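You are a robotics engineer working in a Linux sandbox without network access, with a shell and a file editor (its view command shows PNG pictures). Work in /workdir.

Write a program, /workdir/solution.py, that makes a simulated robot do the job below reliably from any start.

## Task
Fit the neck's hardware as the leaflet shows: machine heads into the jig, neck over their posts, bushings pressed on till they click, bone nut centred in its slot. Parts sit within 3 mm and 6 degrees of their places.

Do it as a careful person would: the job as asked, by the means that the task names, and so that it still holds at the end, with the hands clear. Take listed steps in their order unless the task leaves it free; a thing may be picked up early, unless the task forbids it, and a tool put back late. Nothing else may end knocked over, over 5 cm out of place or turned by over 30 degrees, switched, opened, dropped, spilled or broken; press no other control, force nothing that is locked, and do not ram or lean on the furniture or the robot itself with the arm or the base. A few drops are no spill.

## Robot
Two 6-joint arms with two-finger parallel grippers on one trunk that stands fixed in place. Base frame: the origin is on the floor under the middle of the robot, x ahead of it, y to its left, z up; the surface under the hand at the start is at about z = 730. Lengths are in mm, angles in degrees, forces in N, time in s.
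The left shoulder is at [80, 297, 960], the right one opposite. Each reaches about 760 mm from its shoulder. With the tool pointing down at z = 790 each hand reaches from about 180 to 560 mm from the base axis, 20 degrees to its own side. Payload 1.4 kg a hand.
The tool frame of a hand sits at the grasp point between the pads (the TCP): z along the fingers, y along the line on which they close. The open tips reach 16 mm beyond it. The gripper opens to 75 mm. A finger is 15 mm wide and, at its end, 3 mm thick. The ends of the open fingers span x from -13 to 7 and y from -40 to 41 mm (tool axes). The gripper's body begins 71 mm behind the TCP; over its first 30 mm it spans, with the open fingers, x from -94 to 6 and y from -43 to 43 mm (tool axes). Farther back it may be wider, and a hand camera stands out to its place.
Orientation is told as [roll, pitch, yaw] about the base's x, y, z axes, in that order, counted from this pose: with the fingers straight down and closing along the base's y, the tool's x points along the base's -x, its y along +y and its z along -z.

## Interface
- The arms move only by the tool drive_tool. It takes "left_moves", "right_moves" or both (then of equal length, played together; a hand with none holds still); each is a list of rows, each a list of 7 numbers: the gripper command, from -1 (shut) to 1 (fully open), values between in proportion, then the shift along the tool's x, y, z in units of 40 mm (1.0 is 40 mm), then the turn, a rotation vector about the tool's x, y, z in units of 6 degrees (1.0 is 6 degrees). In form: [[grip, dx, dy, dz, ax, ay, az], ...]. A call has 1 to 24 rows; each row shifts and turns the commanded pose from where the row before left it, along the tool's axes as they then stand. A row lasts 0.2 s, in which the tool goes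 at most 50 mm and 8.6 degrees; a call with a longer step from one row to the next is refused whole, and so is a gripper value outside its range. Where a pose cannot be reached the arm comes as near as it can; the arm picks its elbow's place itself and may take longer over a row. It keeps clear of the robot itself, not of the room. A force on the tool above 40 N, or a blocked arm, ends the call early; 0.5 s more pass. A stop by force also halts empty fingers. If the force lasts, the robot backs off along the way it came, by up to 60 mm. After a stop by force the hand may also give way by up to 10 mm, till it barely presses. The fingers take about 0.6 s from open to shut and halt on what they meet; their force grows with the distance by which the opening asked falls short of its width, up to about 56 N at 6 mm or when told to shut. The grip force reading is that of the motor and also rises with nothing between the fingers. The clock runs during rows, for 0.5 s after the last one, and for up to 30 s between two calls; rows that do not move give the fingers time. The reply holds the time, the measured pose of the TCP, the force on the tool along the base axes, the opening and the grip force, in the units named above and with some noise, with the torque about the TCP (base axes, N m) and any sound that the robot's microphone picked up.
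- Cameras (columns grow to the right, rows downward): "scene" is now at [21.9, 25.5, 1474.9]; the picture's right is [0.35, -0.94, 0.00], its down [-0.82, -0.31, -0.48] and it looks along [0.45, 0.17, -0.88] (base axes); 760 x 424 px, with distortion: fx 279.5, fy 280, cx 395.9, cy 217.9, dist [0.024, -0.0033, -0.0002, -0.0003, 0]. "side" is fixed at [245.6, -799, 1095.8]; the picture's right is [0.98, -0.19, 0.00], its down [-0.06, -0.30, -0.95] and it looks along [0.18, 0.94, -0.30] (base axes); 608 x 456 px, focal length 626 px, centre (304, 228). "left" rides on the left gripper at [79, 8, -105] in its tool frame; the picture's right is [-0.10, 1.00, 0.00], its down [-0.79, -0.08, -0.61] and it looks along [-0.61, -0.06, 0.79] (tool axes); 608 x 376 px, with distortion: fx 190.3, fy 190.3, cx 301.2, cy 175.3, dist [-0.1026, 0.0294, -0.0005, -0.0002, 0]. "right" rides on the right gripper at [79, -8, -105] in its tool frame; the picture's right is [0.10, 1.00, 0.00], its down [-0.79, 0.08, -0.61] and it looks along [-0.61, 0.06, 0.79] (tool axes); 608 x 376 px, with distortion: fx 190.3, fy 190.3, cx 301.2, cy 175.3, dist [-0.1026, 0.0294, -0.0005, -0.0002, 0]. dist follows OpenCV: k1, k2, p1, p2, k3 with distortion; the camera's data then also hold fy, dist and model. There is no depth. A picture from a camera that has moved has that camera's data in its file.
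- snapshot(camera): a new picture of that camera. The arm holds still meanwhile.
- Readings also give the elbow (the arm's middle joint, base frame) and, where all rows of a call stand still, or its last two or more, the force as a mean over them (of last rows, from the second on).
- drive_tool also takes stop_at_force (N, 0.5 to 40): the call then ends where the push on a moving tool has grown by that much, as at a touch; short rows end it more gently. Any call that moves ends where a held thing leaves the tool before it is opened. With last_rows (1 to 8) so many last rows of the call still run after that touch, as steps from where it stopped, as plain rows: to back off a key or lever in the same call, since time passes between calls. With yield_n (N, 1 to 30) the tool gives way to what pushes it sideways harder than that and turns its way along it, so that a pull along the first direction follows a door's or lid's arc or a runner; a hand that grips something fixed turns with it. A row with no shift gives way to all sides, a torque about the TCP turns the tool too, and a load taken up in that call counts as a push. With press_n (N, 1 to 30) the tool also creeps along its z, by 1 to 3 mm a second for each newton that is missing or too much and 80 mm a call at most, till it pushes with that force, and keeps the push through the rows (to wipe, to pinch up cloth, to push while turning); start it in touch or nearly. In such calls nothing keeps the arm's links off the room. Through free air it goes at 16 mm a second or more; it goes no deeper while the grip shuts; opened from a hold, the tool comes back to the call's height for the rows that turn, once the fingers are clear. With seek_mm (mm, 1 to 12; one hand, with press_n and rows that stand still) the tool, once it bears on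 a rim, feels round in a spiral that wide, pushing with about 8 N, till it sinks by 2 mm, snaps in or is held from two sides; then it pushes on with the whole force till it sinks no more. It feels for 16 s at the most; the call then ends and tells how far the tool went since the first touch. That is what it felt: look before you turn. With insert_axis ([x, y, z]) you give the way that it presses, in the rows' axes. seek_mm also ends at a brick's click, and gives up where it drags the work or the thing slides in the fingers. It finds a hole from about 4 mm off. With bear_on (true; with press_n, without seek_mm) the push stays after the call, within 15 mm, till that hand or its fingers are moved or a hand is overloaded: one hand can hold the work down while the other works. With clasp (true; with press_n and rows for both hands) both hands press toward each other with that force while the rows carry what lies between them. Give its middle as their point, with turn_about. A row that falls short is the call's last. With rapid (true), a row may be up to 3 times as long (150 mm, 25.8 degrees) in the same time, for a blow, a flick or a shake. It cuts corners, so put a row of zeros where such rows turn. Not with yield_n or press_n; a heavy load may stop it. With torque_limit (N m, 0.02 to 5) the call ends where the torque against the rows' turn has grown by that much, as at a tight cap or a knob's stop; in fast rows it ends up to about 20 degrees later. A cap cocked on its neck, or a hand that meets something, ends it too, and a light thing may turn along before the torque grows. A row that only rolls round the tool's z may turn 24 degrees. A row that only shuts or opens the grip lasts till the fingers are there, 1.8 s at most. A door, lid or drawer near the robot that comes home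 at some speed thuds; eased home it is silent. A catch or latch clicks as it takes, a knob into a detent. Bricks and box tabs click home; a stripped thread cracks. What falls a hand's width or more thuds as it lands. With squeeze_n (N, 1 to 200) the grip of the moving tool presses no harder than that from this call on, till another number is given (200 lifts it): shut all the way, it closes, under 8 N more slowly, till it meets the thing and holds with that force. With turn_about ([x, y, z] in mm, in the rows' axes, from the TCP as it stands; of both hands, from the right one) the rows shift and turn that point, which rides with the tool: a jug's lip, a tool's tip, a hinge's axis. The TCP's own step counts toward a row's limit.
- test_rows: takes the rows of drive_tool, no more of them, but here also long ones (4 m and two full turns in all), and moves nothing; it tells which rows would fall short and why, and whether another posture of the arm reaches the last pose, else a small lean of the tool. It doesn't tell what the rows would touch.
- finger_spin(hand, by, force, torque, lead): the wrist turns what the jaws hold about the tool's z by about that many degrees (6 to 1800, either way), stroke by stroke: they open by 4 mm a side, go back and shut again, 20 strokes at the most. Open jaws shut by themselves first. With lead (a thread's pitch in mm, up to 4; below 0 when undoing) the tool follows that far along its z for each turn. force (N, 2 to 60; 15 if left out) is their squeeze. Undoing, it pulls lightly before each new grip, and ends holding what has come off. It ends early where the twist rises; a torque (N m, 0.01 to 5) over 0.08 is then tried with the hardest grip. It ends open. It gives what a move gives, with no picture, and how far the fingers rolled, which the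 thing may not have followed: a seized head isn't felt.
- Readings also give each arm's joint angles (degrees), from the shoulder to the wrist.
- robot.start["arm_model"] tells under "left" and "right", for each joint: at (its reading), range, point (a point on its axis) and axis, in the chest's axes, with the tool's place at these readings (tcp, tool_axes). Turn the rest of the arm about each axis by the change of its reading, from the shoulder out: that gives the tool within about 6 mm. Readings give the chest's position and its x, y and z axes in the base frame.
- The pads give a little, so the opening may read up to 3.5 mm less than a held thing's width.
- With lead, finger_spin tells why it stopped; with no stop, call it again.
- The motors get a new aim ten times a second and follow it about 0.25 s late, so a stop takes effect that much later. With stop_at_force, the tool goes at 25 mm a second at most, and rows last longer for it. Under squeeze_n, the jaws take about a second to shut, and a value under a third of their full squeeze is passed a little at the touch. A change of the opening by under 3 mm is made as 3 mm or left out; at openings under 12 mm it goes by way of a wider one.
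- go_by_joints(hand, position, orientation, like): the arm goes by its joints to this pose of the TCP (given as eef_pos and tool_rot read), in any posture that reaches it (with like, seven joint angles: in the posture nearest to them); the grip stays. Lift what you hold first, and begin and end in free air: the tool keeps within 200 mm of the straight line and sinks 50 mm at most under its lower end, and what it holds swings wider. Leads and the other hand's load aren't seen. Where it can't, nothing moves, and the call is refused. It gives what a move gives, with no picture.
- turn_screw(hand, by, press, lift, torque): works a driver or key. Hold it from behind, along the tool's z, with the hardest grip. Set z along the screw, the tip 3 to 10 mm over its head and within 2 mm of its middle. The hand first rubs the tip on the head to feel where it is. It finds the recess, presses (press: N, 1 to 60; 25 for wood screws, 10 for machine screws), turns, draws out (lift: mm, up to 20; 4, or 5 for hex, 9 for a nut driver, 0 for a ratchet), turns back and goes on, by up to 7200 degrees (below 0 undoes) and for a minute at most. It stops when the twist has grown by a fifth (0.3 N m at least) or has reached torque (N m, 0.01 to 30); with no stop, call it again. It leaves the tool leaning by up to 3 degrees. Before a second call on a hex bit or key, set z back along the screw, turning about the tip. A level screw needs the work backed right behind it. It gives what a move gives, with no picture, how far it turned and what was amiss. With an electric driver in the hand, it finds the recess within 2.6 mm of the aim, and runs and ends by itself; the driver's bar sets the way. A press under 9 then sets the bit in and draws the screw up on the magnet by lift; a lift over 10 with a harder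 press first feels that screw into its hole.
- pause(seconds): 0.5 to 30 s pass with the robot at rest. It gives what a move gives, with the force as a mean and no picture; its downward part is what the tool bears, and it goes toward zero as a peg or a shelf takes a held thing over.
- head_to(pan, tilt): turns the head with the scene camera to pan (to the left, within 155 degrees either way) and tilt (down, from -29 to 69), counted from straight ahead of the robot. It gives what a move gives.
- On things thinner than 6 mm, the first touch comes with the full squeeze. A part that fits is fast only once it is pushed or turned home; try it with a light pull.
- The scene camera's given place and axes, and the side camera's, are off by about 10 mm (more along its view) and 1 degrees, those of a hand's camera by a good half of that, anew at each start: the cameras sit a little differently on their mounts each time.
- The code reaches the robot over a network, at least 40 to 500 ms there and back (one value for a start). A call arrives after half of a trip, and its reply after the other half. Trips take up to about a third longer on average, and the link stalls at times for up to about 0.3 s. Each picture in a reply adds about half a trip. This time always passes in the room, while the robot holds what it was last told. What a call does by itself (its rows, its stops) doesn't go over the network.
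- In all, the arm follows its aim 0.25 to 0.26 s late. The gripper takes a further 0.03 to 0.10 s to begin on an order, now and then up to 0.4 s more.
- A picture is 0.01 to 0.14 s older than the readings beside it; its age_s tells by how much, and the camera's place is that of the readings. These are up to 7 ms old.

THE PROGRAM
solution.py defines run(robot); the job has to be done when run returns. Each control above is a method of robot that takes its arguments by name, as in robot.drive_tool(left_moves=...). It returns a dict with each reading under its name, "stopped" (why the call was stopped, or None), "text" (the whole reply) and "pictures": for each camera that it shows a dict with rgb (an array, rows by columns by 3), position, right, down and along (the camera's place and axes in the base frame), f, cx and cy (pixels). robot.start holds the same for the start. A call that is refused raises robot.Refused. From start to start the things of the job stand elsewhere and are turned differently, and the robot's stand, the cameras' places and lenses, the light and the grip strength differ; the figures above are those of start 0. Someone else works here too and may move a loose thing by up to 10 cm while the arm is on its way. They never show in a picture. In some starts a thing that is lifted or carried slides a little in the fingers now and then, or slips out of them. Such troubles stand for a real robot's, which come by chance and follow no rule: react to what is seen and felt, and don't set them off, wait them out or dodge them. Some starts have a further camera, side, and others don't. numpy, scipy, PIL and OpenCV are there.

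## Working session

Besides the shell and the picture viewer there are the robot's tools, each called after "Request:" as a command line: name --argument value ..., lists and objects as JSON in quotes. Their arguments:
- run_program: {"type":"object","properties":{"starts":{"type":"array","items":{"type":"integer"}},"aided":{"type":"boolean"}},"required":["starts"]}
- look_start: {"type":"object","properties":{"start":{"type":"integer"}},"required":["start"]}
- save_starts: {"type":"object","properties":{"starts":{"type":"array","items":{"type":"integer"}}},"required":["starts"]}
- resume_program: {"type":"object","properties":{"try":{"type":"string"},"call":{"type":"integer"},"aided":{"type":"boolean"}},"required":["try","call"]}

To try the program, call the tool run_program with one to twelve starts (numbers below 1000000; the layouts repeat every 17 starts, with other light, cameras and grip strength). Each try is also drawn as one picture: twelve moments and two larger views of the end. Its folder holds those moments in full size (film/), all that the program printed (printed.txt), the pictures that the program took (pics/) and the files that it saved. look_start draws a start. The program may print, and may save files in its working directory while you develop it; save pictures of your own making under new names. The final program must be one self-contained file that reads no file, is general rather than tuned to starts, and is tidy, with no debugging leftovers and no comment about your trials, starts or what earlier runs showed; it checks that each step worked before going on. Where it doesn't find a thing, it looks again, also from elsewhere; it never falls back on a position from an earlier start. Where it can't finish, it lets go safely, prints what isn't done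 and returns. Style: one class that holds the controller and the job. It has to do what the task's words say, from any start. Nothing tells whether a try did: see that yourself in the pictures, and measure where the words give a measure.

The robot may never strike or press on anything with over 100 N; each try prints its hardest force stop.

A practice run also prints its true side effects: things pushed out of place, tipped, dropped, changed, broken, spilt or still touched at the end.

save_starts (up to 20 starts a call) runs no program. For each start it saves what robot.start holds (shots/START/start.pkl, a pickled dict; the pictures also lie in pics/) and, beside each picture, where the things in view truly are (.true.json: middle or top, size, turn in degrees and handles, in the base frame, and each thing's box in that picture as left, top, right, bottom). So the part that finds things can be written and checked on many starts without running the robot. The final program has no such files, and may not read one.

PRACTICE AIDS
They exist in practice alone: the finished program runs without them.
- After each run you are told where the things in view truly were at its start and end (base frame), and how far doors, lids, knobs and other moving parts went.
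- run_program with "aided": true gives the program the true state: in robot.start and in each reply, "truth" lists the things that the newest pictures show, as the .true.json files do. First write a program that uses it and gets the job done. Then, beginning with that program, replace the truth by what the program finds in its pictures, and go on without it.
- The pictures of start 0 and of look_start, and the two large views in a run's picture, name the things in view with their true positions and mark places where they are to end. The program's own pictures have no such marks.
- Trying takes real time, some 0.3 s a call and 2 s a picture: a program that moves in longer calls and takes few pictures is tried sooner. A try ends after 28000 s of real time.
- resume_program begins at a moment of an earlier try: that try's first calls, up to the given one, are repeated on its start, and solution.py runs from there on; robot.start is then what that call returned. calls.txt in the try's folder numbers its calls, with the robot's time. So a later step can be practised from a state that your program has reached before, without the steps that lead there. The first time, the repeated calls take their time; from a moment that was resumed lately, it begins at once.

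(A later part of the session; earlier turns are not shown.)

```bash
cd /workdir && cat src/c_image.py src/d_state.py
```

```text
# ------------------------------------------------------------------ pictures

GREEN, RED, PALE, YELLOW = np.array([(-1, 1.5, -0.5), (1, -0.3, 0), (0, 0, 1), (1, 0, -1)], "f4")


def project(lens, points):
    """Pixels of points given in the camera's frame."""
    x, y = (points[..., i] / np.maximum(points[..., 2], 1e-3) for i in (0, 1))
    k1, k2, p1, p2, k3 = lens.get("dist", np.zeros(5))
    r = np.minimum(x * x + y * y, 12)
    bend = 1 + r * (k1 + r * (k2 + r * k3))
    u = x * bend + 2 * p1 * x * y + p2 * (r + 2 * x * x)
    v = y * bend + p1 * (r + 2 * y * y) + 2 * p2 * x * y
    return np.stack([lens["f"] * u + lens["cx"], lens.get("fy", lens["f"]) * v + lens["cy"]], -1)


def in_picture(lens, points, margin=3):
    pixels = project(lens, points)
    size = np.array(lens["rgb"].shape[1::-1])
    return ((points[..., 2] > 15) & (np.hypot(points[..., 0], points[..., 1]) < 2.2 * points[..., 2])
            & (pixels > margin).all(-1) & (pixels < size - 1 - margin).all(-1))


def camera_pose(lens):
    axes = np.array([lens["right"], lens["down"], lens["along"]], float).T
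    return pose(lens["position"], Rotation.from_matrix(axes).as_matrix())


def showing_edges(lens, form, place, scene):
    """The edge points of a shape that show in a picture, and the step in colour across each.

    The shape's place and those in the scene are given in the camera's frame."""
    points = carry(place, form.points)
    across = np.cross(points, form.pieces @ place[:3, :3].T)[:, :2]
    size = np.linalg.norm(across, axis=1)
    facing = size > 0.2 * np.linalg.norm(points, axis=1) * np.linalg.norm(form.pieces, axis=1)
    i = np.flatnonzero(in_picture(lens, points) & facing)
    rays = points[i] / points[i, 2:]
    pixel = np.c_[across[i] / size[i, None], np.zeros(len(i))] / lens["f"]
    depth, material = cast(scene, np.zeros(3), np.vstack([rays + pixel * k for k in (1.2, -1.2, 0.15, -0.15)]))
    material = material.reshape(4, -1)
    colour = PALETTE[material]
    wide, close = np.nan_to_num(colour[0] - colour[1]), np.nan_to_num(colour[2] - colour[3])
    strength = np.linalg.norm(close, axis=1)
    good = ((depth.reshape(4, -1)[2:].min(0) > points[i, 2] * 0.996 - 0.4) & (strength > 35)
            & (np.linalg.norm(close - wide, axis=1) < 0.5 * strength)
            & ((material != MATERIALS.index("mirror")).all(0) | (material == MATERIALS.index("chrome")).any(0)))
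    gleam, wide = GLEAM[material[:2, good]], wide[good]
    steady = np.linalg.solve(np.eye(3) + np.einsum("snki,snkj->nij", gleam, gleam), wide[..., None])[..., 0]
    steady *= ((steady * wide).sum(1) / ((steady ** 2).sum(1) + 1e-9))[:, None]
    return form.points[i[good]], form.pieces[i[good]], steady


def finger_edges(lens, place, opening):
    """Like showing_edges, for the outline of the two fingers."""
    z = np.linspace(14.5, -43, 48)
    outer, back, inner = (np.interp(-z, -FINGER[:, 0], FINGER[:, i]) for i in (1, 2, 3))
    front = np.full(len(z), FINGER_FRONT)
    points, pieces = [], []
    for side in (-1, 1):
        curves = [np.c_[x, side * (opening / 2 + y), z]
                  for x, y in ((front, outer), (back, inner), (front, inner))]
        out, rear, fore = (project(lens, carry(place, curve)) for curve in curves)
        shown = [z < np.inf] + [(side * (a[:, 0] - np.interp(a[:, 1], b[:, 1], b[:, 0])) < -0.3)
                                & (a[:, 1] < out[-1, 1] - 8) for a, b in ((rear, fore), (fore, rear))]
        for curve, keep, way in zip(curves, shown, (side, -side, -side)):
            points.append(curve[keep])
            pieces.append(np.gradient(curve, axis=0)[keep] * way)
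    points = np.vstack(points)
    return points, np.vstack(pieces), np.tile([-90.0, -110.0, -90.0], (len(points), 1))


def edge_motion(lens, place, points, pieces):
    """Pixels of edge points, their normals, lengths, and how they move with a twist of the shape."""
    seen = carry(place, points)
    pixels = project(lens, seen)
    slope = np.stack([project(lens, seen + axis * 0.02) - pixels for axis in place[:3, :3].T], 2) / 0.02
    along = np.einsum("nij,nj->ni", slope, pieces)
    length = np.linalg.norm(along, axis=1) + 1e-9
    normals = np.c_[-along[:, 1], along[:, 0]] / length[:, None]
    return pixels, normals, length, np.concatenate([slope, np.cross(points[:, None], slope)], 2)


def edge_offsets(image, pixels, normals, steps, reach):
    """How far along its normal each expected colour step is found, and how clearly (0 to 1)."""
    offsets = np.arange(-reach - 1, reach + 1.01, 0.5)
    line = pixels[:, None] + normals[:, None] * offsets[None, :, None]
    sideways = normals[:, None, ::-1] * [1, -1]
    colours = sum(cv2.remap(image, (line + sideways * k).astype("f4"), None, cv2.INTER_LINEAR,
                            borderMode=cv2.BORDER_REPLICATE) for k in (-0.8, 0, 0.8)) / 3
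    level = np.einsum("nkc,nc->nk", colours, steps / (steps ** 2).sum(1, keepdims=True))
    rise = (level[:, 4:] - level[:, :-4] + level[:, 3:-1] - level[:, 1:-3]) / 2
    offsets, before, here, after = offsets[3:-3], rise[:, :-2], rise[:, 1:-1], rise[:, 2:]
    peaks = np.where((here >= before) & (here > after), here, 0)
    best = (np.arange(len(pixels)),
            (np.minimum(peaks, 0.6) * np.exp(-0.5 * (offsets / reach) ** 2)).argmax(1))
    a, b, c = before[best], here[best], after[best]
    fine = 0.25 * np.clip((a - c) / np.minimum(a - 2 * b + c, -1e-6), -1, 1)
    return offsets[best[1]] + fine, np.clip((peaks[best] - 0.07) / 0.18, 0, 1)


def best_shift(image, pixels, normals, steps, motion):
    """Searches normally distributed unknowns for the values that lay edge points on their edges.

    motion tells how each point moves in the picture for one standard deviation of each unknown."""
    random = np.random.RandomState(0)
    keep = random.permutation(len(pixels))[:220]
    pixels, motion = pixels[keep], motion[keep]
    wanted = (normals[:, :, None] * (steps / (steps ** 2).sum(1, keepdims=True))[:, None])[keep]
    wanted = wanted.reshape(-1, 6).astype("f4")
    mean, cover = np.zeros(motion.shape[2]), np.eye(motion.shape[2]) * 1.7
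    for _ in range(12):
        scatter = np.sqrt(np.einsum("nik,kl,nil->", motion, cover, motion) / len(keep))
        blur = np.clip(scatter / 4, 0.8, 3.5)
        soft = cv2.GaussianBlur(image, (0, 0), blur)
        slopes = np.concatenate([cv2.Sobel(soft, -1, *way, ksize=1) for way in ((1, 0), (0, 1))], 2)
        slopes[[0, -1]] = slopes[:, [0, -1]] = 0
        tries = random.multivariate_normal(mean, cover, 1500)
        u, v = (np.clip(pixels[:, i] + tries @ motion[:, i].T + 0.5, 0, image.shape[1 - i] - 1).astype(int)
                for i in (0, 1))
        rise = np.einsum("snk,nk->sn", slopes[v, u], wanted) * np.hypot(blur, 1) * 1.25
        score = np.clip(rise, -0.1, 0.5).mean(1) - 0.002 * (tries ** 2).sum(1)
        best = tries[np.argsort(-score)[:80]]
        mean, cover = best.mean(0), np.cov(best.T) * 1.2
        if scatter < 1.2:
            break
    return mean


def stamp(form, rest, cell, margin):
    """A shape in a resting pose as seen from above on the felt, and the place of that picture's corner."""
    corners = np.clip(carry(rest, form.corners), *np.percentile(carry(rest, form.points), [0, 100], axis=0))
    x, y = (np.arange(corners[:, i].min() - margin, corners[:, i].max() + margin, cell / 2) for i in (0, 1))
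    colours = PALETTE[heights([(form, rest)], grid_of(x, y))[1]]
    colours = np.where(np.isnan(colours), COLOURS["felt"], colours).astype("f4")
    return cv2.GaussianBlur(colours, (0, 0), 1.5)[::2, ::2], (x[0], y[0])


def top_view(lens, image, frame, half, cell):
    """A picture laid out on the plane z = 0 of a frame that is given in the camera's frame."""
    x, y = (np.arange(-size, size, cell) for size in half)
    points = carry(frame, grid_of(x, y))
    top = cv2.remap(image.astype("f4"), project(lens, points).astype("f4"), None, cv2.INTER_LINEAR)
    top[~in_picture(lens, points)] = np.median(image[::8, ::8])
    return top


def felt_in(view, frame):
    """The pose of the board's green top in the plane z = 0 of a frame, or None."""
    cell, half = 5.0, np.array([700, 900])
    green = top_view(view.lens, view.image @ GREEN, frame, half, cell)
    mask = cv2.medianBlur((green > max(12, 0.5 * np.percentile(green, 99))).astype("u1"), 3)
    mask = cv2.morphologyEx(mask, cv2.MORPH_CLOSE, np.ones((23, 23)))
    for outline in cv2.findContours(mask, cv2.RETR_EXTERNAL, cv2.CHAIN_APPROX_SIMPLE)[0]:
        middle, size, angle = cv2.minAreaRect(outline)
        if np.abs(np.sort(size) * cell / 2 - BOARD_HALF).max() < 25:
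            angle += 90 * (size[0] > size[1])
            return flat(*(np.array(middle) * cell - half), yaw=(angle + 90) % 180 - 90)
    return None


def sightings(view, frame, half, cell, yaws, tint, stamps):
    """Where stamps match the top view of a picture, compared in one tint: (score, stamp, pose), best first."""
    image, found = view.image @ tint, []
    for yaw in yaws:
        top = top_view(view.lens, image, frame @ flat(yaw=yaw), half, cell)
        for number, (colours, corner) in enumerate(stamps):
            template = (colours @ tint).astype("f4")
            contrast = cv2.matchTemplate(top, template, cv2.TM_CCOEFF) / template.var() / template.size
            score = cv2.matchTemplate(top, template, cv2.TM_CCOEFF_NORMED) * np.clip(contrast / 0.4, 0, 1)
            for peak in np.argwhere((score > 0.35) & (score == cv2.dilate(score, np.ones((9, 9))))):
                place = flat(yaw=yaw) @ flat(*(peak[::-1] * cell - half - corner))
                found.append((score[tuple(peak)], number, place))
    return sorted(found, key=lambda item: -item[0])


# ------------------------------------------------------------------ the controller and the job

JOINTS = [0, 1, 3, 4, 5, 6]
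STIFFNESS = np.array([80, 80, 80, 10, 10, 10]) * 1000.0   # N mm per radian
FRICTION = np.array([0.42, 0.45, 0.9, 0.9, 0.8, 0.75]) * DEG   # by how much each joint trails
FRICTION_BY_REACH = np.array([0, 0.0023, 0, 0, 0, 0]) * DEG
LEAD_GUESS = np.r_[np.zeros(9), 0.9, np.ones(6)]
LEAD_DOUBT = np.r_[np.full(6, 0.12 * DEG), np.ones(3), 0.8, np.full(6, 0.25)]
LEAD_DRIFT = np.r_[np.full(6, 0.05 * DEG), np.ones(3), 0.1, np.full(6, 0.04)]
LOAD = 9   # the place of the load among the unknowns of the lead
KICK_YIELD = 0.4   # the share of a one-row kick beyond its friction that a wrist joint follows
STRAIGHTEST_ELBOW, WORKING_ELBOW = 25 * DEG, 34 * DEG
TRAVEL_HEIGHT = 100.0
EASY_POSTURE = np.array([0, 35, 95, 45, 90, 0]) * DEG
WANDER = spread(1.2, 0.25)   # what the model of an arm's errors leaves unexplained
LYING = spread((1, 1, 0), (0, 0, 1))   # the ways in which a thing slides on a level top


class Job:
    """The robot, what is known of it and of the things, and the steps of the job."""

    def __init__(self, robot):
        self.robot = robot
        self.reply = robot.start
        self.nodes, self.click_heard = [], False
        self.cover = np.zeros((0, 0))
        self.hands = [self.new_hand(name) for name in ("left", "right")]
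        self.head_camera = self.new_node("scene", None, flat(), np.zeros(6))
        self.board = self.new_node("board", None, flat(), np.zeros(6), board_shape())
        self.jig = self.new_node("jig", self.board, flat(), np.zeros(6), jig_shape())
        self.neck, self.nut = self.new_part(NECK), self.new_part(NUT)
        self.heads, self.bushings = ([self.new_part(sort) for _ in range(6)] for sort in (HEAD, BUSHING))
        self.parts = self.heads + [self.neck] + self.bushings + [self.nut]
        self.stands, self.watcher, self.neck_rest, self.jig_rest = [], None, None, None

    # ---- what is known: a tree of frames with a joint covariance

    def new_node(self, name, parent, local, sigma, form=None):
        size = len(self.cover)
        node = SimpleNamespace(name=name, parent=parent, local=local, form=form, errors=None, found=False,
                               faint=False, slot=slice(size, size + len(sigma)), number=len(self.nodes))
        self.cover = np.pad(self.cover, (0, len(sigma)))
        self.cover[node.slot, node.slot] = np.diag(sigma ** 2)
        self.nodes.append(node)
        return node

    def new_part(self, sort):
        part = self.new_node(sort.name, self.board, flat(), np.zeros(6), sort.forms[0])
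        part.kind, part.opening, part.seat, part.presses, part.clicked = sort, sort.opening, None, 0, False
        return part

    @property
    def things(self):
        """The things whose places are known."""
        return [node for node in self.nodes if node.found]

    def new_hand(self, name):
        """An arm's unknowns: local error, base error, and each joint's offset, scale and flex."""
        start = self.robot.start
        model, chest = start["arm_model"][name], np.array(start["chest position"])
        sigma = np.r_[WANDER, spread(9, 0.5), np.repeat([2.2, 0.8, 1.0], 6) * DEG]
        hand = self.new_node(name, None, None, sigma)
        hand.errors = np.zeros(len(sigma))
        hand.zero, hand.limits = (np.array(model[key])[JOINTS] * DEG for key in ("at", "range"))
        hand.pivots, hand.axes = np.array(model["point"])[JOINTS] + chest, np.array(model["axis"])[JOINTS]
        hand.axes /= np.linalg.norm(hand.axes, axis=1, keepdims=True)
        hand.home = pose(model["tcp"] + chest, Rotation.from_matrix(np.array(model["tool_axes"]).T).as_matrix())
        hand.q, hand.aim = self.joints_read(hand), self.pose_read(hand)
        hand.lead, hand.lead_cover = LEAD_GUESS.copy(), np.diag(LEAD_DOUBT ** 2)
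        hand.kick, hand.grip = np.full((2, 6), 1.2 * DEG), 1.0
        mount = invert(hand.aim) @ camera_pose(start["pictures"][name])
        hand.eye, hand.camera = mount[:3, 3], self.new_node(name, hand, mount, spread((4, 4, 8), 0.5))
        return hand

    def place(self, node):
        if node is None:
            return np.eye(4)
        if node.errors is not None:
            return self.true_tool(node, node.q)[0]
        return self.place(node.parent) @ node.local

    def slack(self, node):
        """How a frame moves, along its own axes, with each of the unknowns."""
        out = np.zeros((6, len(self.cover)))
        if node is None:
            return out
        if node.errors is not None:
            place, jacobian, terms = self.true_tool(node, node.q)
            world = np.hstack([np.eye(6), adjoint(pose(-place[:3, 3])), *(jacobian * terms[:, None])])
            out[:, node.slot] = np.kron(np.eye(2), place[:3, :3].T) @ world
            return out
        out[:, node.slot] = np.eye(6)
        return out + adjoint(invert(node.local)) @ self.slack(node.parent)

    def between(self, frame, node):
        """Pose of a node in another's frame, and how it changes with the unknowns."""
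        seen = invert(self.place(frame)) @ self.place(node)
        return seen, self.slack(node) - adjoint(invert(seen)) @ self.slack(frame)

    def learn(self, sense, prior, change, weight):
        """Takes in a change that was found, with this weight, in what `sense` makes of the unknowns."""
        link = self.cover @ sense.T
        step = link @ np.linalg.solve(prior, change)
        self.cover -= link @ np.linalg.solve(np.eye(len(prior)) + weight @ prior, weight) @ link.T
        self.cover = (self.cover + self.cover.T) / 2
        for node in self.nodes:
            if node.errors is not None:
                node.errors = node.errors + step[node.slot]
            else:
                node.local = node.local @ twist(step[node.slot])

    def attach(self, node, parent):
        """From now on a thing moves with another."""
        node.local, sense = self.between(parent, node)
        node.parent = parent
        change = np.eye(len(self.cover))
        change[node.slot] = sense
        self.cover = change @ self.cover @ change.T

    def doubt(self, node, sigma, frame=np.eye(4)):
        """Allows that a thing has moved by about this much, told in a frame on it."""
        self.cover[node.slot, node.slot] += adjoint(frame) * sigma ** 2 @ adjoint(frame).T

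    @staticmethod
    def pinch(part):
        """The frame on a held part that lies between the pads, with y along the line on which they close."""
        tool = invert(part.local)
        return flat(*carry(tool, part.kind.pad), np.arctan2(-tool[0, 1], tool[1, 1]) / DEG)

    def square_up(self, part):
        """The closing pads bring a light part into the middle between them and in line with them."""
        frame = flat(*part.kind.hold, yaw_of(self.pinch(part)))
        if part is self.nut:
            frame = flat(*part.kind.hold)
        seen = part.local @ frame
        across = ALONG * np.sign(seen[1, 1])
        part.local = pose(seen[:3, 3] * [1, 0, 1], turn(np.cross(seen[:3, 1], across)) @ seen[:3, :3]) @ invert(frame)
        change = np.eye(len(self.cover))
        change[part.slot, part.slot] = adjoint(frame) * (part.kind.give > 0.2) @ adjoint(invert(frame))
        self.cover = change @ self.cover @ change.T

    def loosen(self, thing, shift):
        """Allows that a thing has moved by about this many mm, in the ways that are open to it."""
        size = np.ptp(thing.form.points, axis=0).max()
        angle = shift * min(2.5, 160 / size)
        if thing.parent.errors is not None:
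            self.doubt(thing, spread(shift, angle) * thing.kind.give, self.pinch(thing))
            if thing is self.neck:
                self.doubt(thing, spread(0, (0, 2 * shift, 0)), flat(z=13))
        else:
            lying = thing.parent is self.board and lean_of(thing.local) < 1
            self.doubt(thing, spread(shift, angle) * (LYING > 0 if lying else 1), pose(thing.form.points.mean(0)))

    def suppose(self, node, parent, local, sigma):
        """Forgets where a thing was, and takes it to be about here."""
        node.parent, node.local = parent, local
        self.cover[node.slot] = self.cover[:, node.slot] = 0
        self.doubt(node, sigma)

    # ---- seeing

    def view(self, camera, lens=None):
        """A picture, good for as long as the camera stays where it is."""
        lens = lens or self.robot.snapshot(camera=camera.name)["pictures"][camera.name]
        hand = camera.parent
        if hand is not None:
            if np.linalg.norm(carry(self.pose_read(hand), hand.eye) - lens["position"]) > 0.55:
                self.take(self.robot.pause(seconds=0.5))   # the arm has crept on since it was read
            hand.eye = carry(invert(self.pose_read(hand)), lens["position"])
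        image = cv2.GaussianBlur(lens["rgb"].astype("f4"), (0, 0), 0.6)
        return SimpleNamespace(camera=camera, lens=lens, image=image)

    def scene(self, camera):
        solid = [(thing.form, thing) for thing in self.things]
        solid += [(gripper_shape(self.opening(hand), 1.0), hand) for hand in self.hands]
        back = invert(self.place(camera))
        return [(form, back @ self.place(node)) for form, node in solid]

    def match(self, view, nodes, edges=None):
        """Lays the edges of some things on a picture. Tells for each the share of edges found."""
        start, senses = zip(*(self.between(view.camera, node) for node in nodes))
        sense, count = np.vstack(senses), 6 * len(nodes)
        sizes = [min(np.abs(node.form.corners).max(), 300) if node.form else 40 for node in nodes]
        floor = np.concatenate([spread(0.1, 0.1 / size / DEG) for size in sizes])
        prior = sense @ self.cover @ sense.T + np.diag(floor ** 2)
        # Each thing has one more unknown: how far its bright faces bleed into dark ones.
        stiff = np.eye(count + len(nodes)) / 0.2 ** 2
        stiff[:count, :count] = np.linalg.inv(prior)
        found = np.zeros(len(stiff))
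        others = [] if edges else [item for item, thing in zip(self.scene(view.camera), self.things + self.hands)
                                   if all(thing is not node for node in nodes)]

        def gather(shown=None):
            places = [place @ twist(found[6 * i:6 * i + 6]) for i, place in enumerate(start)]
            if shown is None:
                scene = others + [(node.form, place) for node, place in zip(nodes, places)]
                shown = [edges(place) if edges else showing_edges(view.lens, node.form, place, scene)
                         for node, place in zip(nodes, places)]
            parts = [edge_motion(view.lens, place, *part[:2]) for place, part in zip(places, shown)]
            owner = np.repeat(np.arange(len(nodes)), [len(part[0]) for part in parts])
            pixels, normals, lengths, own = (np.concatenate(column) for column in zip(*parts))
            motion = (own[:, :, None] * np.eye(len(nodes))[owner][:, None, :, None]).reshape(len(own), 2, count)
            return shown, owner, pixels, normals, lengths, motion, np.vstack([part[2] for part in shown])

        shown, owner, pixels, normals, lengths, motion, steps = gather()
        result = SimpleNamespace(share=np.zeros(len(nodes)), length=np.zeros(len(nodes)), lesson=None)
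        if len(owner) < 8:
            return result
        values, vectors = np.linalg.eigh(prior)
        root = vectors * np.sqrt(np.maximum(values, 0))
        if np.percentile(np.linalg.norm(motion @ root, axis=(1, 2)), 80) > 2.0:
            found[:count] = root @ best_shift(view.image, pixels, normals, steps, motion @ root)
            shown = None
        for reach, afresh in ((4, False), (3, False), (2.5, True), (2, False), (2, False)):
            shown, owner, pixels, normals, lengths, motion, steps = gather(None if afresh else shown)
            if len(owner) < 8:
                return result
            offsets, clear = edge_offsets(view.image, pixels, normals, steps, reach)
            bleed = -np.clip(steps.mean(1) / 120, -1, 1)[:, None] * np.eye(len(nodes))[owner]
            rows = np.c_[np.einsum("ni,nik->nk", normals, motion), bleed]
            offsets += rows[:, :count] @ found[:count]
            pixels_per_mm = np.sqrt((motion[:, :, 0::6] ** 2 + motion[:, :, 1::6] ** 2).sum((1, 2)))
            trust = np.minimum(lengths, 5) / 5 / (0.5 ** 2 + (0.3 * pixels_per_mm) ** 2)
            for _ in range(3):
                weights = trust * clear / (1 + ((offsets - rows @ found) / (0.28 * reach)) ** 2)
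                weight = rows.T @ (rows * weights[:, None])
                found = np.linalg.solve(stiff + weight, rows.T @ (weights * offsets))
        hits = clear * (np.abs(offsets - rows @ found) < 1.0)
        lengths = lengths * np.minimum(np.linalg.norm(steps, axis=1) / 150, 1)
        result.length = np.bincount(owner, lengths, len(nodes))
        result.share = np.bincount(owner, hits * lengths, len(nodes)) / (result.length + 1e-6)
        weight = weight[:count, :count] - weight[:count, count:] @ np.linalg.solve(
            (weight + stiff)[count:, count:], weight[count:, :count])
        result.lesson = sense, prior, found[:count], weight
        return result

    def track(self, view, *things, play=4.0):
        """Finds things where they are expected, else within some play. Tells whether they are there or hidden."""
        result = self.match(view, things)
        weak = [thing for thing, share, length in zip(things, result.share, result.length)
                if share < 0.6 and length > 20 and thing is not self.board]
        if weak:
            cover = self.cover.copy()
            for thing in weak:
                self.loosen(thing, play)
            second = self.match(view, things)
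            gain = second.share * second.length / np.maximum(second.length, result.length + 1e-6) - result.share
            if gain.sum() > 0.25:
                result = second
            else:
                self.cover = cover
        view.missed = [thing for thing, share, length in zip(things, result.share, result.length)
                       if share < 0.25 and length > 250]
        shown = result.share @ result.length > max(0.4 * result.length.sum(), 12)
        if shown:
            self.learn(*result.lesson)
        return shown or result.length.sum() < 20

    def look(self, hand):
        """Takes a picture with a hand's camera, and finds the big things in it."""
        view = self.view(hand.camera)
        self.track(view, *[thing for thing in (self.board, self.jig, self.neck) if thing.found])
        for thing in view.missed:
            if thing is not self.board and self.neck.seat is None:
                thing.found = False
                raise RuntimeError("the %s is not where it was" % thing.name)
        return view

    def calibrate_camera(self, hand, view):
        """Finds how a camera sits on its hand from the outline of the fingers."""
        opening = self.opening(hand)
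        result = self.match(view, [hand], lambda place: finger_edges(view.lens, place, opening))
        if result.share[0] > 0.5:
            self.learn(*result.lesson)
```

```bash
cd /workdir && cat src/e_motion.py src/f_find.py
```

```text
    # ---- the arms: readings and kinematics

    def pose_read(self, hand):
        axes = Rotation.from_euler("xyz", self.reply[hand.name + "_tool_rot"], degrees=True).as_matrix()
        return pose(self.reply[hand.name + "_eef_pos"], axes @ attitude(0, 0))

    def joints_read(self, hand):
        """The joint readings, refined by the finer reading of the tool's place."""
        q = np.array(self.reply[hand.name + "_joint angles"])[JOINTS] * DEG
        place, jacobian = self.nominal_tool(hand, q)
        weigh = 0.035 * DEG / spread(0.1, 0.1)
        rows, error = jacobian * weigh[:, None], gap(self.pose_read(hand), place) * weigh
        return q + np.linalg.solve(rows.T @ rows + np.eye(6), rows.T @ error)

    def opening(self, hand):
        return self.reply[hand.name + "_gripper_width"]

    @staticmethod
    def nominal_tool(hand, q):
        """The tool's pose as the robot reads it at these joint angles, and its Jacobian."""
        place, ways, pivots = pose(q[..., :3] * 0), [], []
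        for axis, pivot, angle in zip(hand.axes, hand.pivots, np.moveaxis(q - hand.zero, -1, 0)):
            ways.append(place[..., :3, :3] @ axis)
            pivots.append(carry(place, pivot))
            axes = turn(angle[..., None] * axis)
            place = place @ pose(pivot - axes @ pivot, axes)
        place = place @ hand.home
        columns = np.concatenate([np.cross(ways, place[..., :3, 3] - pivots), ways], -1)
        return place, np.moveaxis(columns, 0, -1)

    def true_tool(self, hand, q):
        """The tool's pose with the arm's errors, its Jacobian, and the terms of the joints' errors."""
        levers = self.nominal_tool(hand, q)[1][..., 2, :] / 400
        terms = np.stack([np.ones_like(q), q - EASY_POSTURE, levers], -2)
        place, jacobian = self.nominal_tool(hand, q + (terms * hand.errors[12:].reshape(3, 6)).sum(-2))
        place = twist(hand.errors[6:12]) @ place
        place = pose(place[..., :3, 3] + hand.errors[:3], turn(hand.errors[3:6]) @ place[..., :3, :3])
        return place, jacobian, terms

    def solve(self, hand, goal, q=None):
        """Joint angles for poses, well inside their limits, and by how much they miss them."""
        if q is None:
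            way = goal[..., :3, 3] - hand.pivots[0]
            q = np.zeros(goal.shape[:-2] + (6,)) + EASY_POSTURE
            heading = np.arctan2(way[..., 1], way[..., 0])
            q[..., 0] = heading * hand.axes[0, 2]
            q[..., 5] = wrap(heading / DEG - yaw_of(goal) + 180) * DEG * hand.axes[0, 2]
        low, high = (hand.limits + np.array([5, -5]) * DEG).T
        low[2] = STRAIGHTEST_ELBOW
        weigh = spread(1, 200 / DEG)
        q = np.clip(q, low, high)
        for _ in range(8):
            place, jacobian, _ = self.true_tool(hand, q)
            error, rows = (gap(goal, place) * weigh)[..., None], jacobian * weigh[:, None]
            miss = np.linalg.norm(error[..., 0], axis=-1)
            if miss.max() < 0.02:
                break
            step, free = np.zeros(q.shape), np.ones(q.shape)
            for _ in range(2):
                part = rows * free[..., None, :]
                normal = part.swapaxes(-1, -2) @ part + np.eye(6) * (1 + 20 * miss[..., None, None])
                step += np.linalg.solve(normal, part.swapaxes(-1, -2) @ (error - rows @ step[..., None]))[..., 0]
                free = (q + step > low) & (q + step < high)
                step = np.clip(step, low - q, high - q)
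            q = q + step / np.maximum(1, np.abs(step).max(-1, keepdims=True) / 0.7)
        return q, miss

    def point_jacobian(self, hand, point):
        """How a point of the tool moves and turns with the joints."""
        place, jacobian, _ = self.true_tool(hand, hand.q)
        return adjoint(pose(-place[:3, :3] @ point)) @ jacobian

    def lead_terms(self, hand, q, way):
        """A joint's command has to lead it by these terms times the unknowns in hand.lead.

        They stand for each joint's offset, an offset of the aim, the load, and each joint's friction."""
        jacobian = self.nominal_tool(hand, q)[1]
        friction = FRICTION + FRICTION_BY_REACH * np.abs(jacobian[2])
        return np.c_[np.eye(6), np.linalg.inv(jacobian)[:, :3], jacobian[2] / STIFFNESS,
                     np.diag(way * friction)]

    def lead(self, hand, q, way=0.0):
        """The command that leaves the arm at q, after its joints have moved this way."""
        return q + self.lead_terms(hand, q, way) @ hand.lead

    # ---- the arms: moving

    def take(self, reply):
        """Takes in new readings. What is known of an arm's local errors fades as it moves."""
        self.reply = reply
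        self.click_heard |= any(line.startswith("heard") and ("snap" in line or "click" in line)
                                for line in reply["text"].splitlines())
        for hand in self.hands:
            before, hand.q = hand.q, self.joints_read(hand)
            travel = np.linalg.norm((hand.q - before) * [450, 450, 350, 240, 240, 100])
            if travel < 0.5:
                continue
            keep, local = np.exp(-(travel + 3) / 100), slice(hand.slot.start, hand.slot.start + 6)
            hand.errors[:6] *= keep
            self.cover[local] *= keep
            self.cover[:, local] *= keep
            self.cover[local, local] += np.diag(WANDER ** 2 * (1 - keep ** 2))
            hand.lead_cover += np.diag(LEAD_DRIFT ** 2 * travel / 300)

    def rows_to(self, hand, goal, aim, longest=1.0):
        """Rows of drive_tool from one commanded pose to another."""
        whole = untwist(invert(aim) @ goal)
        count = 1 + int(max(np.linalg.norm(whole[:3]) / 48, np.linalg.norm(whole[3:]) / 8.3 / DEG) / longest)
        rows = []
        for left in range(count, 0, -1):
            step = untwist(invert(aim) @ goal) / left
            aim = aim @ twist(step)
            rows.append([hand.grip] + (step / spread(40, 6)).tolist())
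        return rows

    def command(self, hand, path, rapid=False):
        """Plays joint commands, about one a row. Tells whether all of them ran."""
        rows = []
        for goal in self.nominal_tool(hand, np.clip(path, *hand.limits.T))[0]:
            rows += self.rows_to(hand, goal, hand.aim, 3 if rapid else 1)
            hand.aim = goal
        for first in range(0, len(rows), 24):
            self.take(self.robot.drive_tool(rapid=rapid, **{hand.name + "_moves": rows[first:first + 24]}))
            if self.reply["stopped"] or "out of reach" in self.reply["text"]:
                self.take_aim(hand)
                return False
        return True

    def take_aim(self, hand):
        """Sets the commanded pose to the present one, so that it is known again."""
        hand.aim = self.pose_read(hand)
        try:
            self.take(self.robot.go_by_joints(hand=hand.name, position=self.reply[hand.name + "_eef_pos"],
                                              orientation=self.reply[hand.name + "_tool_rot"]))
        except self.robot.Refused:
            hand.lead_cover[6:9, 6:9] += np.eye(3) * 3.0 ** 2

    def follow(self, hand, path, in_free_air=True):
        """Goes through joint postures and ends at rest. Learns from where the arm ends."""
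        commands, way, run, last = [], np.zeros(6), np.zeros(6), hand.q
        for q in path:
            change = np.where(np.abs(q - last) > 0.12 * DEG, q - last, 0)
            run = np.where(change * way < 0, 0, run) + np.abs(change)
            way, last = np.where(change != 0, np.sign(change), way), last + change
            commands.append(self.lead(hand, q, way))
        if not self.command(hand, commands + commands[-1:] * 3 + [self.lead(hand, path[-1])]) and in_free_air:
            raise RuntimeError("the %s arm was stopped: %s" % (hand.name, self.reply["stopped"]))
        short, terms = path[-1] - hand.q, self.lead_terms(hand, path[-1], way)
        moved = (run > 0.8 * DEG) & (np.abs(short) < 2.5 * DEG) & in_free_air
        noise = (np.eye(6) * (0.14 * DEG) ** 2 + terms[:, 6:9] @ terms[:, 6:9].T * 0.7 ** 2)[moved][:, moved]
        link = hand.lead_cover @ terms[moved].T
        gain = link @ np.linalg.inv(terms[moved] @ link + noise)
        hand.lead += gain @ short[moved]
        hand.lead_cover -= gain @ link.T

    def line(self, hand, q, goal, step):
        """Joint postures along a straight way from a posture to a pose, slower at the ends."""
        start, end = self.true_tool(hand, q)[0], self.solve(hand, goal)[0]
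        way = gap(self.true_tool(hand, end)[0], start)
        count = 2 + int(max(np.linalg.norm(way[:3]) / step, np.abs(end - q).max() / (0.25 * step * DEG)))
        share = (1 - np.cos(np.arange(1, count + 1) / count * np.pi))[:, None] / 2
        guess = q + (end - q) * share
        axes = (turn(way[3:] * share) @ start[:3, :3] if np.abs(end - q)[5] < 60 * DEG
                else self.true_tool(hand, guess)[0][:, :3, :3])
        return list(self.solve(hand, pose(start[:3, 3] + way[:3] * share, axes), guess)[0][:-1]) + [end]

    def move(self, hand, *goals, step=25.0):
        path = [hand.q]
        for goal in goals:
            path += self.line(hand, path[-1], goal, step)
        self.follow(hand, path[1:])

    def rise(self, hand, height):
        self.move(hand, flat(z=height) @ self.place(hand), step=6.0)

    def travel(self, hand, goal):
        """Goes to a pose, high enough to pass over everything on the board."""
        stops = [self.place(hand), goal]
        if np.abs(gap(*stops)[[0, 1, 5]] / [30, 30, 0.3]).max() < 1:
            return self.move(hand, goal, step=15.0)
        lacks = [self.place(self.board)[2, 3] + TRAVEL_HEIGHT - stop[2, 3] for stop in stops]
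        return self.move(hand, *[flat(z=lack) @ stop for lack, stop in zip(lacks, stops) if lack > 3], goal)

    def park(self, hand):
        goal = pose(hand.pivots[0] * [0, 1.4, 1] + [330, 0, 10], attitude(hand.pivots[0][1] / 15, 0))
        if np.linalg.norm(gap(goal, self.place(hand))[:3]) > 40:
            self.travel(hand, goal)

    def over(self, hand, goal, height):
        """The pose from which the shoulder alone lowers the hand by this much to a goal."""
        q = self.solve(hand, goal)[0]
        q[1] += height / self.true_tool(hand, q)[1][2, 1]
        return self.true_tool(hand, q)[0]

    def steer(self, hand, goal, point):
        """Turns of the shoulder and the wrist that give a point of the tool its place and yaw in a goal."""
        now, used, change = self.place(hand), [1, 3, 4, 5], np.zeros(6)
        jacobian = self.point_jacobian(hand, point)[[0, 1, 2, 5]]
        error = gap(goal @ pose(point), now @ pose(point))[[0, 1, 2, 5]]
        for _ in range(3):
            change[used] += np.linalg.solve(jacobian[:, used], error)
            error = gap(goal @ pose(point), self.true_tool(hand, hand.q + change)[0] @ pose(point))[[0, 1, 2, 5]]
        return change

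    def trim(self, hand, goal, point, tolerance):
        """Nudges the wrist till the shoulder's arc leads a point of the tool to its goal.

        Tells how far off it was at first, in mm."""
        offs = []
        for _ in range(8):
            change = self.steer(hand, goal, point) * [0, 0, 0, 1, 1, 1]
            effect = np.linalg.norm(self.point_jacobian(hand, point)[:2], axis=0)
            off = np.abs(change) * np.maximum(effect, 30)
            offs.append(np.linalg.norm(off))
            if off.max() < tolerance:
                break
            way, before = np.sign(change) * (off > 0.7 * tolerance), hand.q
            side = (way > 0).astype(int), np.arange(6)
            kick = way * (hand.kick[side] + np.minimum(np.abs(change), 2 * DEG) / KICK_YIELD)
            if not self.command(hand, self.lead(hand, hand.q) + np.outer([1, 0, 0], kick)):
                raise RuntimeError("the %s wrist was stopped" % hand.name)
            short = way * (np.clip(change, -2 * DEG, 2 * DEG) - (hand.q - before))
            share = 0.6 / (1 + np.abs(change) / (0.5 * DEG))
            hand.kick[side] = np.clip(hand.kick[side] + share * short / KICK_YIELD, 0.5 * DEG, 2.5 * DEG)
        if offs[-1] > 5:
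            raise RuntimeError("the %s wrist does not follow" % hand.name)
        return offs[0]

    def lower(self, hand, goal, point, beyond=0.0, in_free_air=True):
        """Lowers a point of the tool to its height in a goal by the shoulder, then straight on down."""
        change = self.steer(hand, goal, point) * [0, 1, 0, 0, 0, 0]
        count = 2 + int(abs(change[1]) / (0.4 * DEG))
        path = [hand.q + change * share for share in np.arange(1, count + 1) / count]
        if beyond:
            path += self.line(hand, path[-1], flat(z=-beyond) @ self.true_tool(hand, path[-1])[0], 4.0)
        self.follow(hand, path, in_free_air)

    def push(self, hand, point, force):
        """Presses straight down with a point of the tool, so briefly that the arm does not count as blocked."""
        strain = -force * self.point_jacobian(hand, point)[2] / STIFFNESS
        rest = self.lead(hand, hand.q)
        strain += self.lead(hand, hand.q, np.sign(strain) * np.minimum(np.abs(strain) / DEG, 1)) - rest
        self.command(hand, rest + np.outer([0.2, 0.4, 0.6, 1, 1, 0.6, 0.3, 0, 0], strain), rapid=True)

    def set_fingers(self, hand, opening):
        hand.grip = float(np.clip(opening / 37.5 - 1, -1, 1))
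        self.take(self.robot.drive_tool(**{hand.name + "_moves": [[hand.grip] + [0.0] * 6] * 3}))

    # ---- finding things

    def find_lost(self):
        """Finds every thing whose place is not known: at first all of them, later what has moved."""
        if not (self.neck.found and self.jig.found):
            self.overview()
        small = [part for part in self.parts if part is not self.neck]
        if self.jig_rest is None:
            self.search(small)
            self.neck_rest, self.jig_rest = self.neck.local, self.jig.local
            self.stands = [(stand_shape(part.name), part.local) for part in self.parts if part.kind is not HEAD]
        for part in small:
            if not part.found:
                sort, last = part.kind, self.between(self.board, part)[0][:3, 3]
                self.search([part], last)
                if part.name == BUSHING.name:
                    self.see_how_it_lies(part)
                part.faint = part.kind is sort and np.linalg.norm(part.local[:3, 3] - last) < 3   # it never moved

    def overview(self):
        """Finds the board, the neck and the jig with the head's camera."""
        for hand in self.hands:
            self.park(hand)
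        sought = [thing for thing in (self.board, self.neck, self.jig) if not thing.found]
        for direction in (None, (15, 58), (-15, 58), (0, 45), (40, 50), (-40, 50)):
            if direction:
                self.take(self.robot.head_to(pan=direction[0], tilt=direction[1]))
            view = self.view(self.head_camera)
            self.suppose(self.head_camera, None, camera_pose(view.lens), spread((10, 10, 15), 1.0))
            if self.find_big_things(view):
                return
            for thing in sought:
                thing.found = False
        raise RuntimeError("the board, the jig or the neck is not to be seen")

    def find_big_things(self, view):
        first = not self.board.found
        if first:
            level = flat(450, 0, TABLE_HEIGHT + BOARD_THICKNESS)
            felt = felt_in(view, invert(self.place(view.camera)) @ level)
            if felt is None:
                return False
            self.suppose(self.board, None, level @ felt, spread((5, 5, 3), (0.05, 0.05, 0.5)))
            self.board.found = True
        else:
            self.track(view, self.board)
        for thing, height, top in ((self.neck, NECK_BLOCKS, 19), (self.jig, 0, 12)):
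            if thing.found:
                continue
            frame = self.between(view.camera, self.board)[0] @ flat(z=height + top)
            yaws = np.add.outer((0, 180), np.arange(-30, 31, 1.5)).ravel()
            taken = [self.between(self.board, other)[0] for other in (self.neck, self.jig) if other.found]
            places = [place for _, _, place in
                      sightings(view, frame, (340, 500), 4.0, yaws, RED, [stamp(thing.form, flat(), 4.0, 12)])
                      if not first or all(abs(carry(invert(other) @ place, (0, 250, 0))[0]) > 50 for other in taken)]
            if not places:
                return False
            self.suppose(thing, self.board, flat(z=height) @ places[0], np.zeros(6))
            self.doubt(thing, spread((4, 6, 0.3), (0.03, 0.03, 1)), flat(y=250))
            if thing is self.neck and not first:   # it may have come off its blocks
                self.doubt(thing, spread((0, 0, 8), (2, 3, 0)), flat(y=250))
            thing.found = True
        self.track(view, self.neck, self.jig)
        if first:
            for thing in (self.neck, self.jig):
                self.attach(thing, None)
            self.doubt(self.board, LYING * [10, 10, 0, 0, 0, 1.5])
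            for thing in (self.neck, self.jig):
                self.attach(thing, self.board)
            self.track(view, self.board)
        return (self.match(view, [self.board, self.jig, self.neck]).share > (0.75, 0.65, 0.55)).all()

    def look_down_at(self, point, hands=None, distance=120.0, tilt=-5.0):
        """Brings a camera over a point of the board, with the hand as near to this tilt as the arms allow."""
        poses = holding(carry(self.place(self.board), point), (0, 0, distance), LEVEL_GRIPS)
        hand, goal = self.easiest(hands or self.hands, poses, ((TILTS - tilt) / 20) ** 2)
        if hand is None:
            return None
        self.make_way(hand)
        hand.grip = 1.0
        self.travel(hand, goal)
        return self.look(hand)

    def search(self, parts, near=None):
        """Looks over the board from one place after another till these parts are all found."""
        stations = [(-30, y, 0) for y in (-320, -190, -60, 70)]
        stations += [(x, y, 0) for x in (-110, 70) for y in (-390, -260, -130, 0, 130, 260)]
        if near is not None:
            stations = [(*near[:2], 0)] + sorted(stations, key=lambda at: np.linalg.norm(at - near))
        for station in stations:
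            view = None if all(part.found for part in parts) else self.look_down_at(station)
            if view is not None:
                for sort in (HEAD, BUSHING, NUT) + (() if near is None else (HEAD_ON_SIDE, BUSHING_ON_SIDE)):
                    self.find_parts(view, sort, parts, station, near is None)
        for part in parts:
            if not part.found:
                raise RuntimeError("a %s is not to be found" % part.name)

    def find_parts(self, view, sort, parts, station, as_laid_out):
        """Finds as many of these parts as show as one kind in a picture round a point of the board."""
        parts, tried, dismissed = [part for part in parts if part.name == sort.name and not part.found], [], []
        if not parts:
            return
        level = flat(*station[:2], sort.level + STAND_HEIGHT * (as_laid_out and sort is not HEAD))
        stamps = [stamp(form, flat(), 1.5, 6) for form in sort.forms]
        eye = self.between(self.board, view.camera)[0]
        yaws = np.arange(0, sort.yaw_range, 7.5) - 90 * (sort is NUT)
        for score, number, seen in sightings(view, invert(eye) @ level, (150, 150), 1.5, yaws, sort.tint, stamps):
            if not parts or len(tried) > 7 or score < sort.likeness:
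                break
            points = carry(level @ seen, sort.forms[number].points)
            middle = points.mean(0)
            if (sum(np.linalg.norm(middle - at) < 12 for at in tried) > 1
                    or any(np.linalg.norm(middle - at) < 8 for at in dismissed)):
                continue
            others = [thing for thing in self.things[1:] if as_laid_out or thing.name not in ("jig", "neck")]
            hidden = cast(self.scene(view.camera)[-2:], np.zeros(3), carry(invert(eye), points))[0] < 1
            if hidden.mean() > 0.05 or heights(self.on_board(others), points)[0].max() > -20:
                dismissed.append(middle)
                continue
            tried.append(middle)
            parts[0].kind, parts[0].form = sort, sort.forms[number]
            guesses = self.guesses(parts[0], level @ seen, eye[:3, 3], as_laid_out)
            if self.choose(view, parts[0], guesses, sort.share):
                parts = parts[1:]

    def on_board(self, things):
        """Things as shapes with their poses in the board's frame."""
        return [(thing.form, self.between(self.board, thing)[0]) for thing in things]

    def obstacles(self, ignored):
        return self.stands + self.on_board(thing for thing in self.things if thing is not ignored)

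    def ground_under(self, part, place):
        """Points of a part's underside at a pose on the board, and the height of what lies under each."""
        points = carry(place, part.form.skin[part.form.skin[:, 2] < 7.5])
        return points, np.maximum(heights(self.obstacles(part), points)[0], -BOARD_THICKNESS)

    def guesses(self, part, seen, eye, as_laid_out):
        """The ways in which a part may lie whose top shows at a pose: (shape, pose, sigma)."""
        sort, ray = part.kind, seen[:3, 3] - eye
        upright = seen @ flat(z=-sort.level)
        if as_laid_out and sort is not HEAD:
            return [(sort.forms[0], upright, spread((2.5, 2.5, 0.1), (0.5, 0.5, 4 * (sort is NUT))))]
        points, ground = self.ground_under(part, upright)
        leans, sigma = [np.zeros(3)], spread((2.5, 2.5, 0.2), (0.2, 0.2, 5 * (sort is not BUSHING)))
        if sort is HEAD and np.ptp(ground) > 2:
            axis = np.cross((ground - ground.mean()) @ points, UP)
            leans, sigma = np.outer((0, 10, 20), axis / (np.linalg.norm(axis) + 1e-9) * DEG), LEANING
        found = []
        for lean in leans:
            place = pose(upright[:3, 3], turn(lean) @ upright[:3, :3])
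            points, ground = self.ground_under(part, place)
            rise = (ground - points[:, 2]).max()
            found += [(form, pose(ray * rise / ray[2]) @ place, sigma) for form in sort.forms]
        return found

    def choose(self, view, part, guesses, least_share, favour_first=1.0):
        """Takes the guess that fits a picture best as a part's place, if it fits well enough."""
        def tried(form, place, sigma):
            part.kind, part.form = form.kind, form
            self.suppose(part, self.board, place, np.zeros(6))
            self.doubt(part, sigma, pose(form.points.mean(0)))
            return self.match(view, [part])

        results = [tried(*guess) for guess in guesses]
        scores = [result.share[0] * result.length[0] ** 0.4 * (result.share[0] > least_share) for result in results]
        scores[0] *= favour_first
        best = int(np.argmax(scores))
        part.found = scores[best] > 0 and results[best].length[0] > 20
        if part.found:
            self.learn(*tried(*guesses[best]).lesson)
            part.found = not (part is self.nut and self.like_a_fret(part))
        return part.found

    def find_lean(self, hand, head):
        """Tries leans to all sides for a head on uneven ground, whose post shows well only from near."""
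        if head.parent is self.board and np.ptp(self.ground_under(head, head.local)[1]) > 2:
            places = head.local @ flat(8, 0, 9) @ pose(axes=turn(LEANS)) @ flat(-8, 0, -9)
            guesses = [(head.form, head.local, spread(1, 1))] + [(head.form, place, LEANING) for place in places]
            if not self.choose(self.look(hand), head, guesses, 0.5, favour_first=1.17):
                raise RuntimeError("a leaning machine head is not where it was")

    def see_how_it_lies(self, bushing):
        """Tells from near and aslant whether a strayed bushing stands, is upside down, or lies on its side."""
        place = flat(*bushing.local[:3, 3])
        guesses = [(sort.forms[0], place, spread((2, 2, 0.2), (0.2, 0.2, 0))) for sort in (BUSHING, BUSHING_ON_TOP)]
        guesses += [(BUSHING_ON_SIDE.forms[0], place @ flat(yaw=yaw), spread((2, 2, 0.2), (0.2, 0.2, 10)))
                    for yaw in YAWS[::2]]
        view = self.look_down_at(place[:3, 3], distance=85.0, tilt=10.0)
        if view is None or not self.choose(view, bushing, guesses, 0.5):
            raise RuntimeError("a bushing is not to be made out")

    def like_a_fret(self, part):
        seen = self.between(self.neck, part)[0]
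        return abs(seen[0, 3]) < 30 and seen[1, 3] > 105 and abs(seen[0, 0]) > 0.97
```

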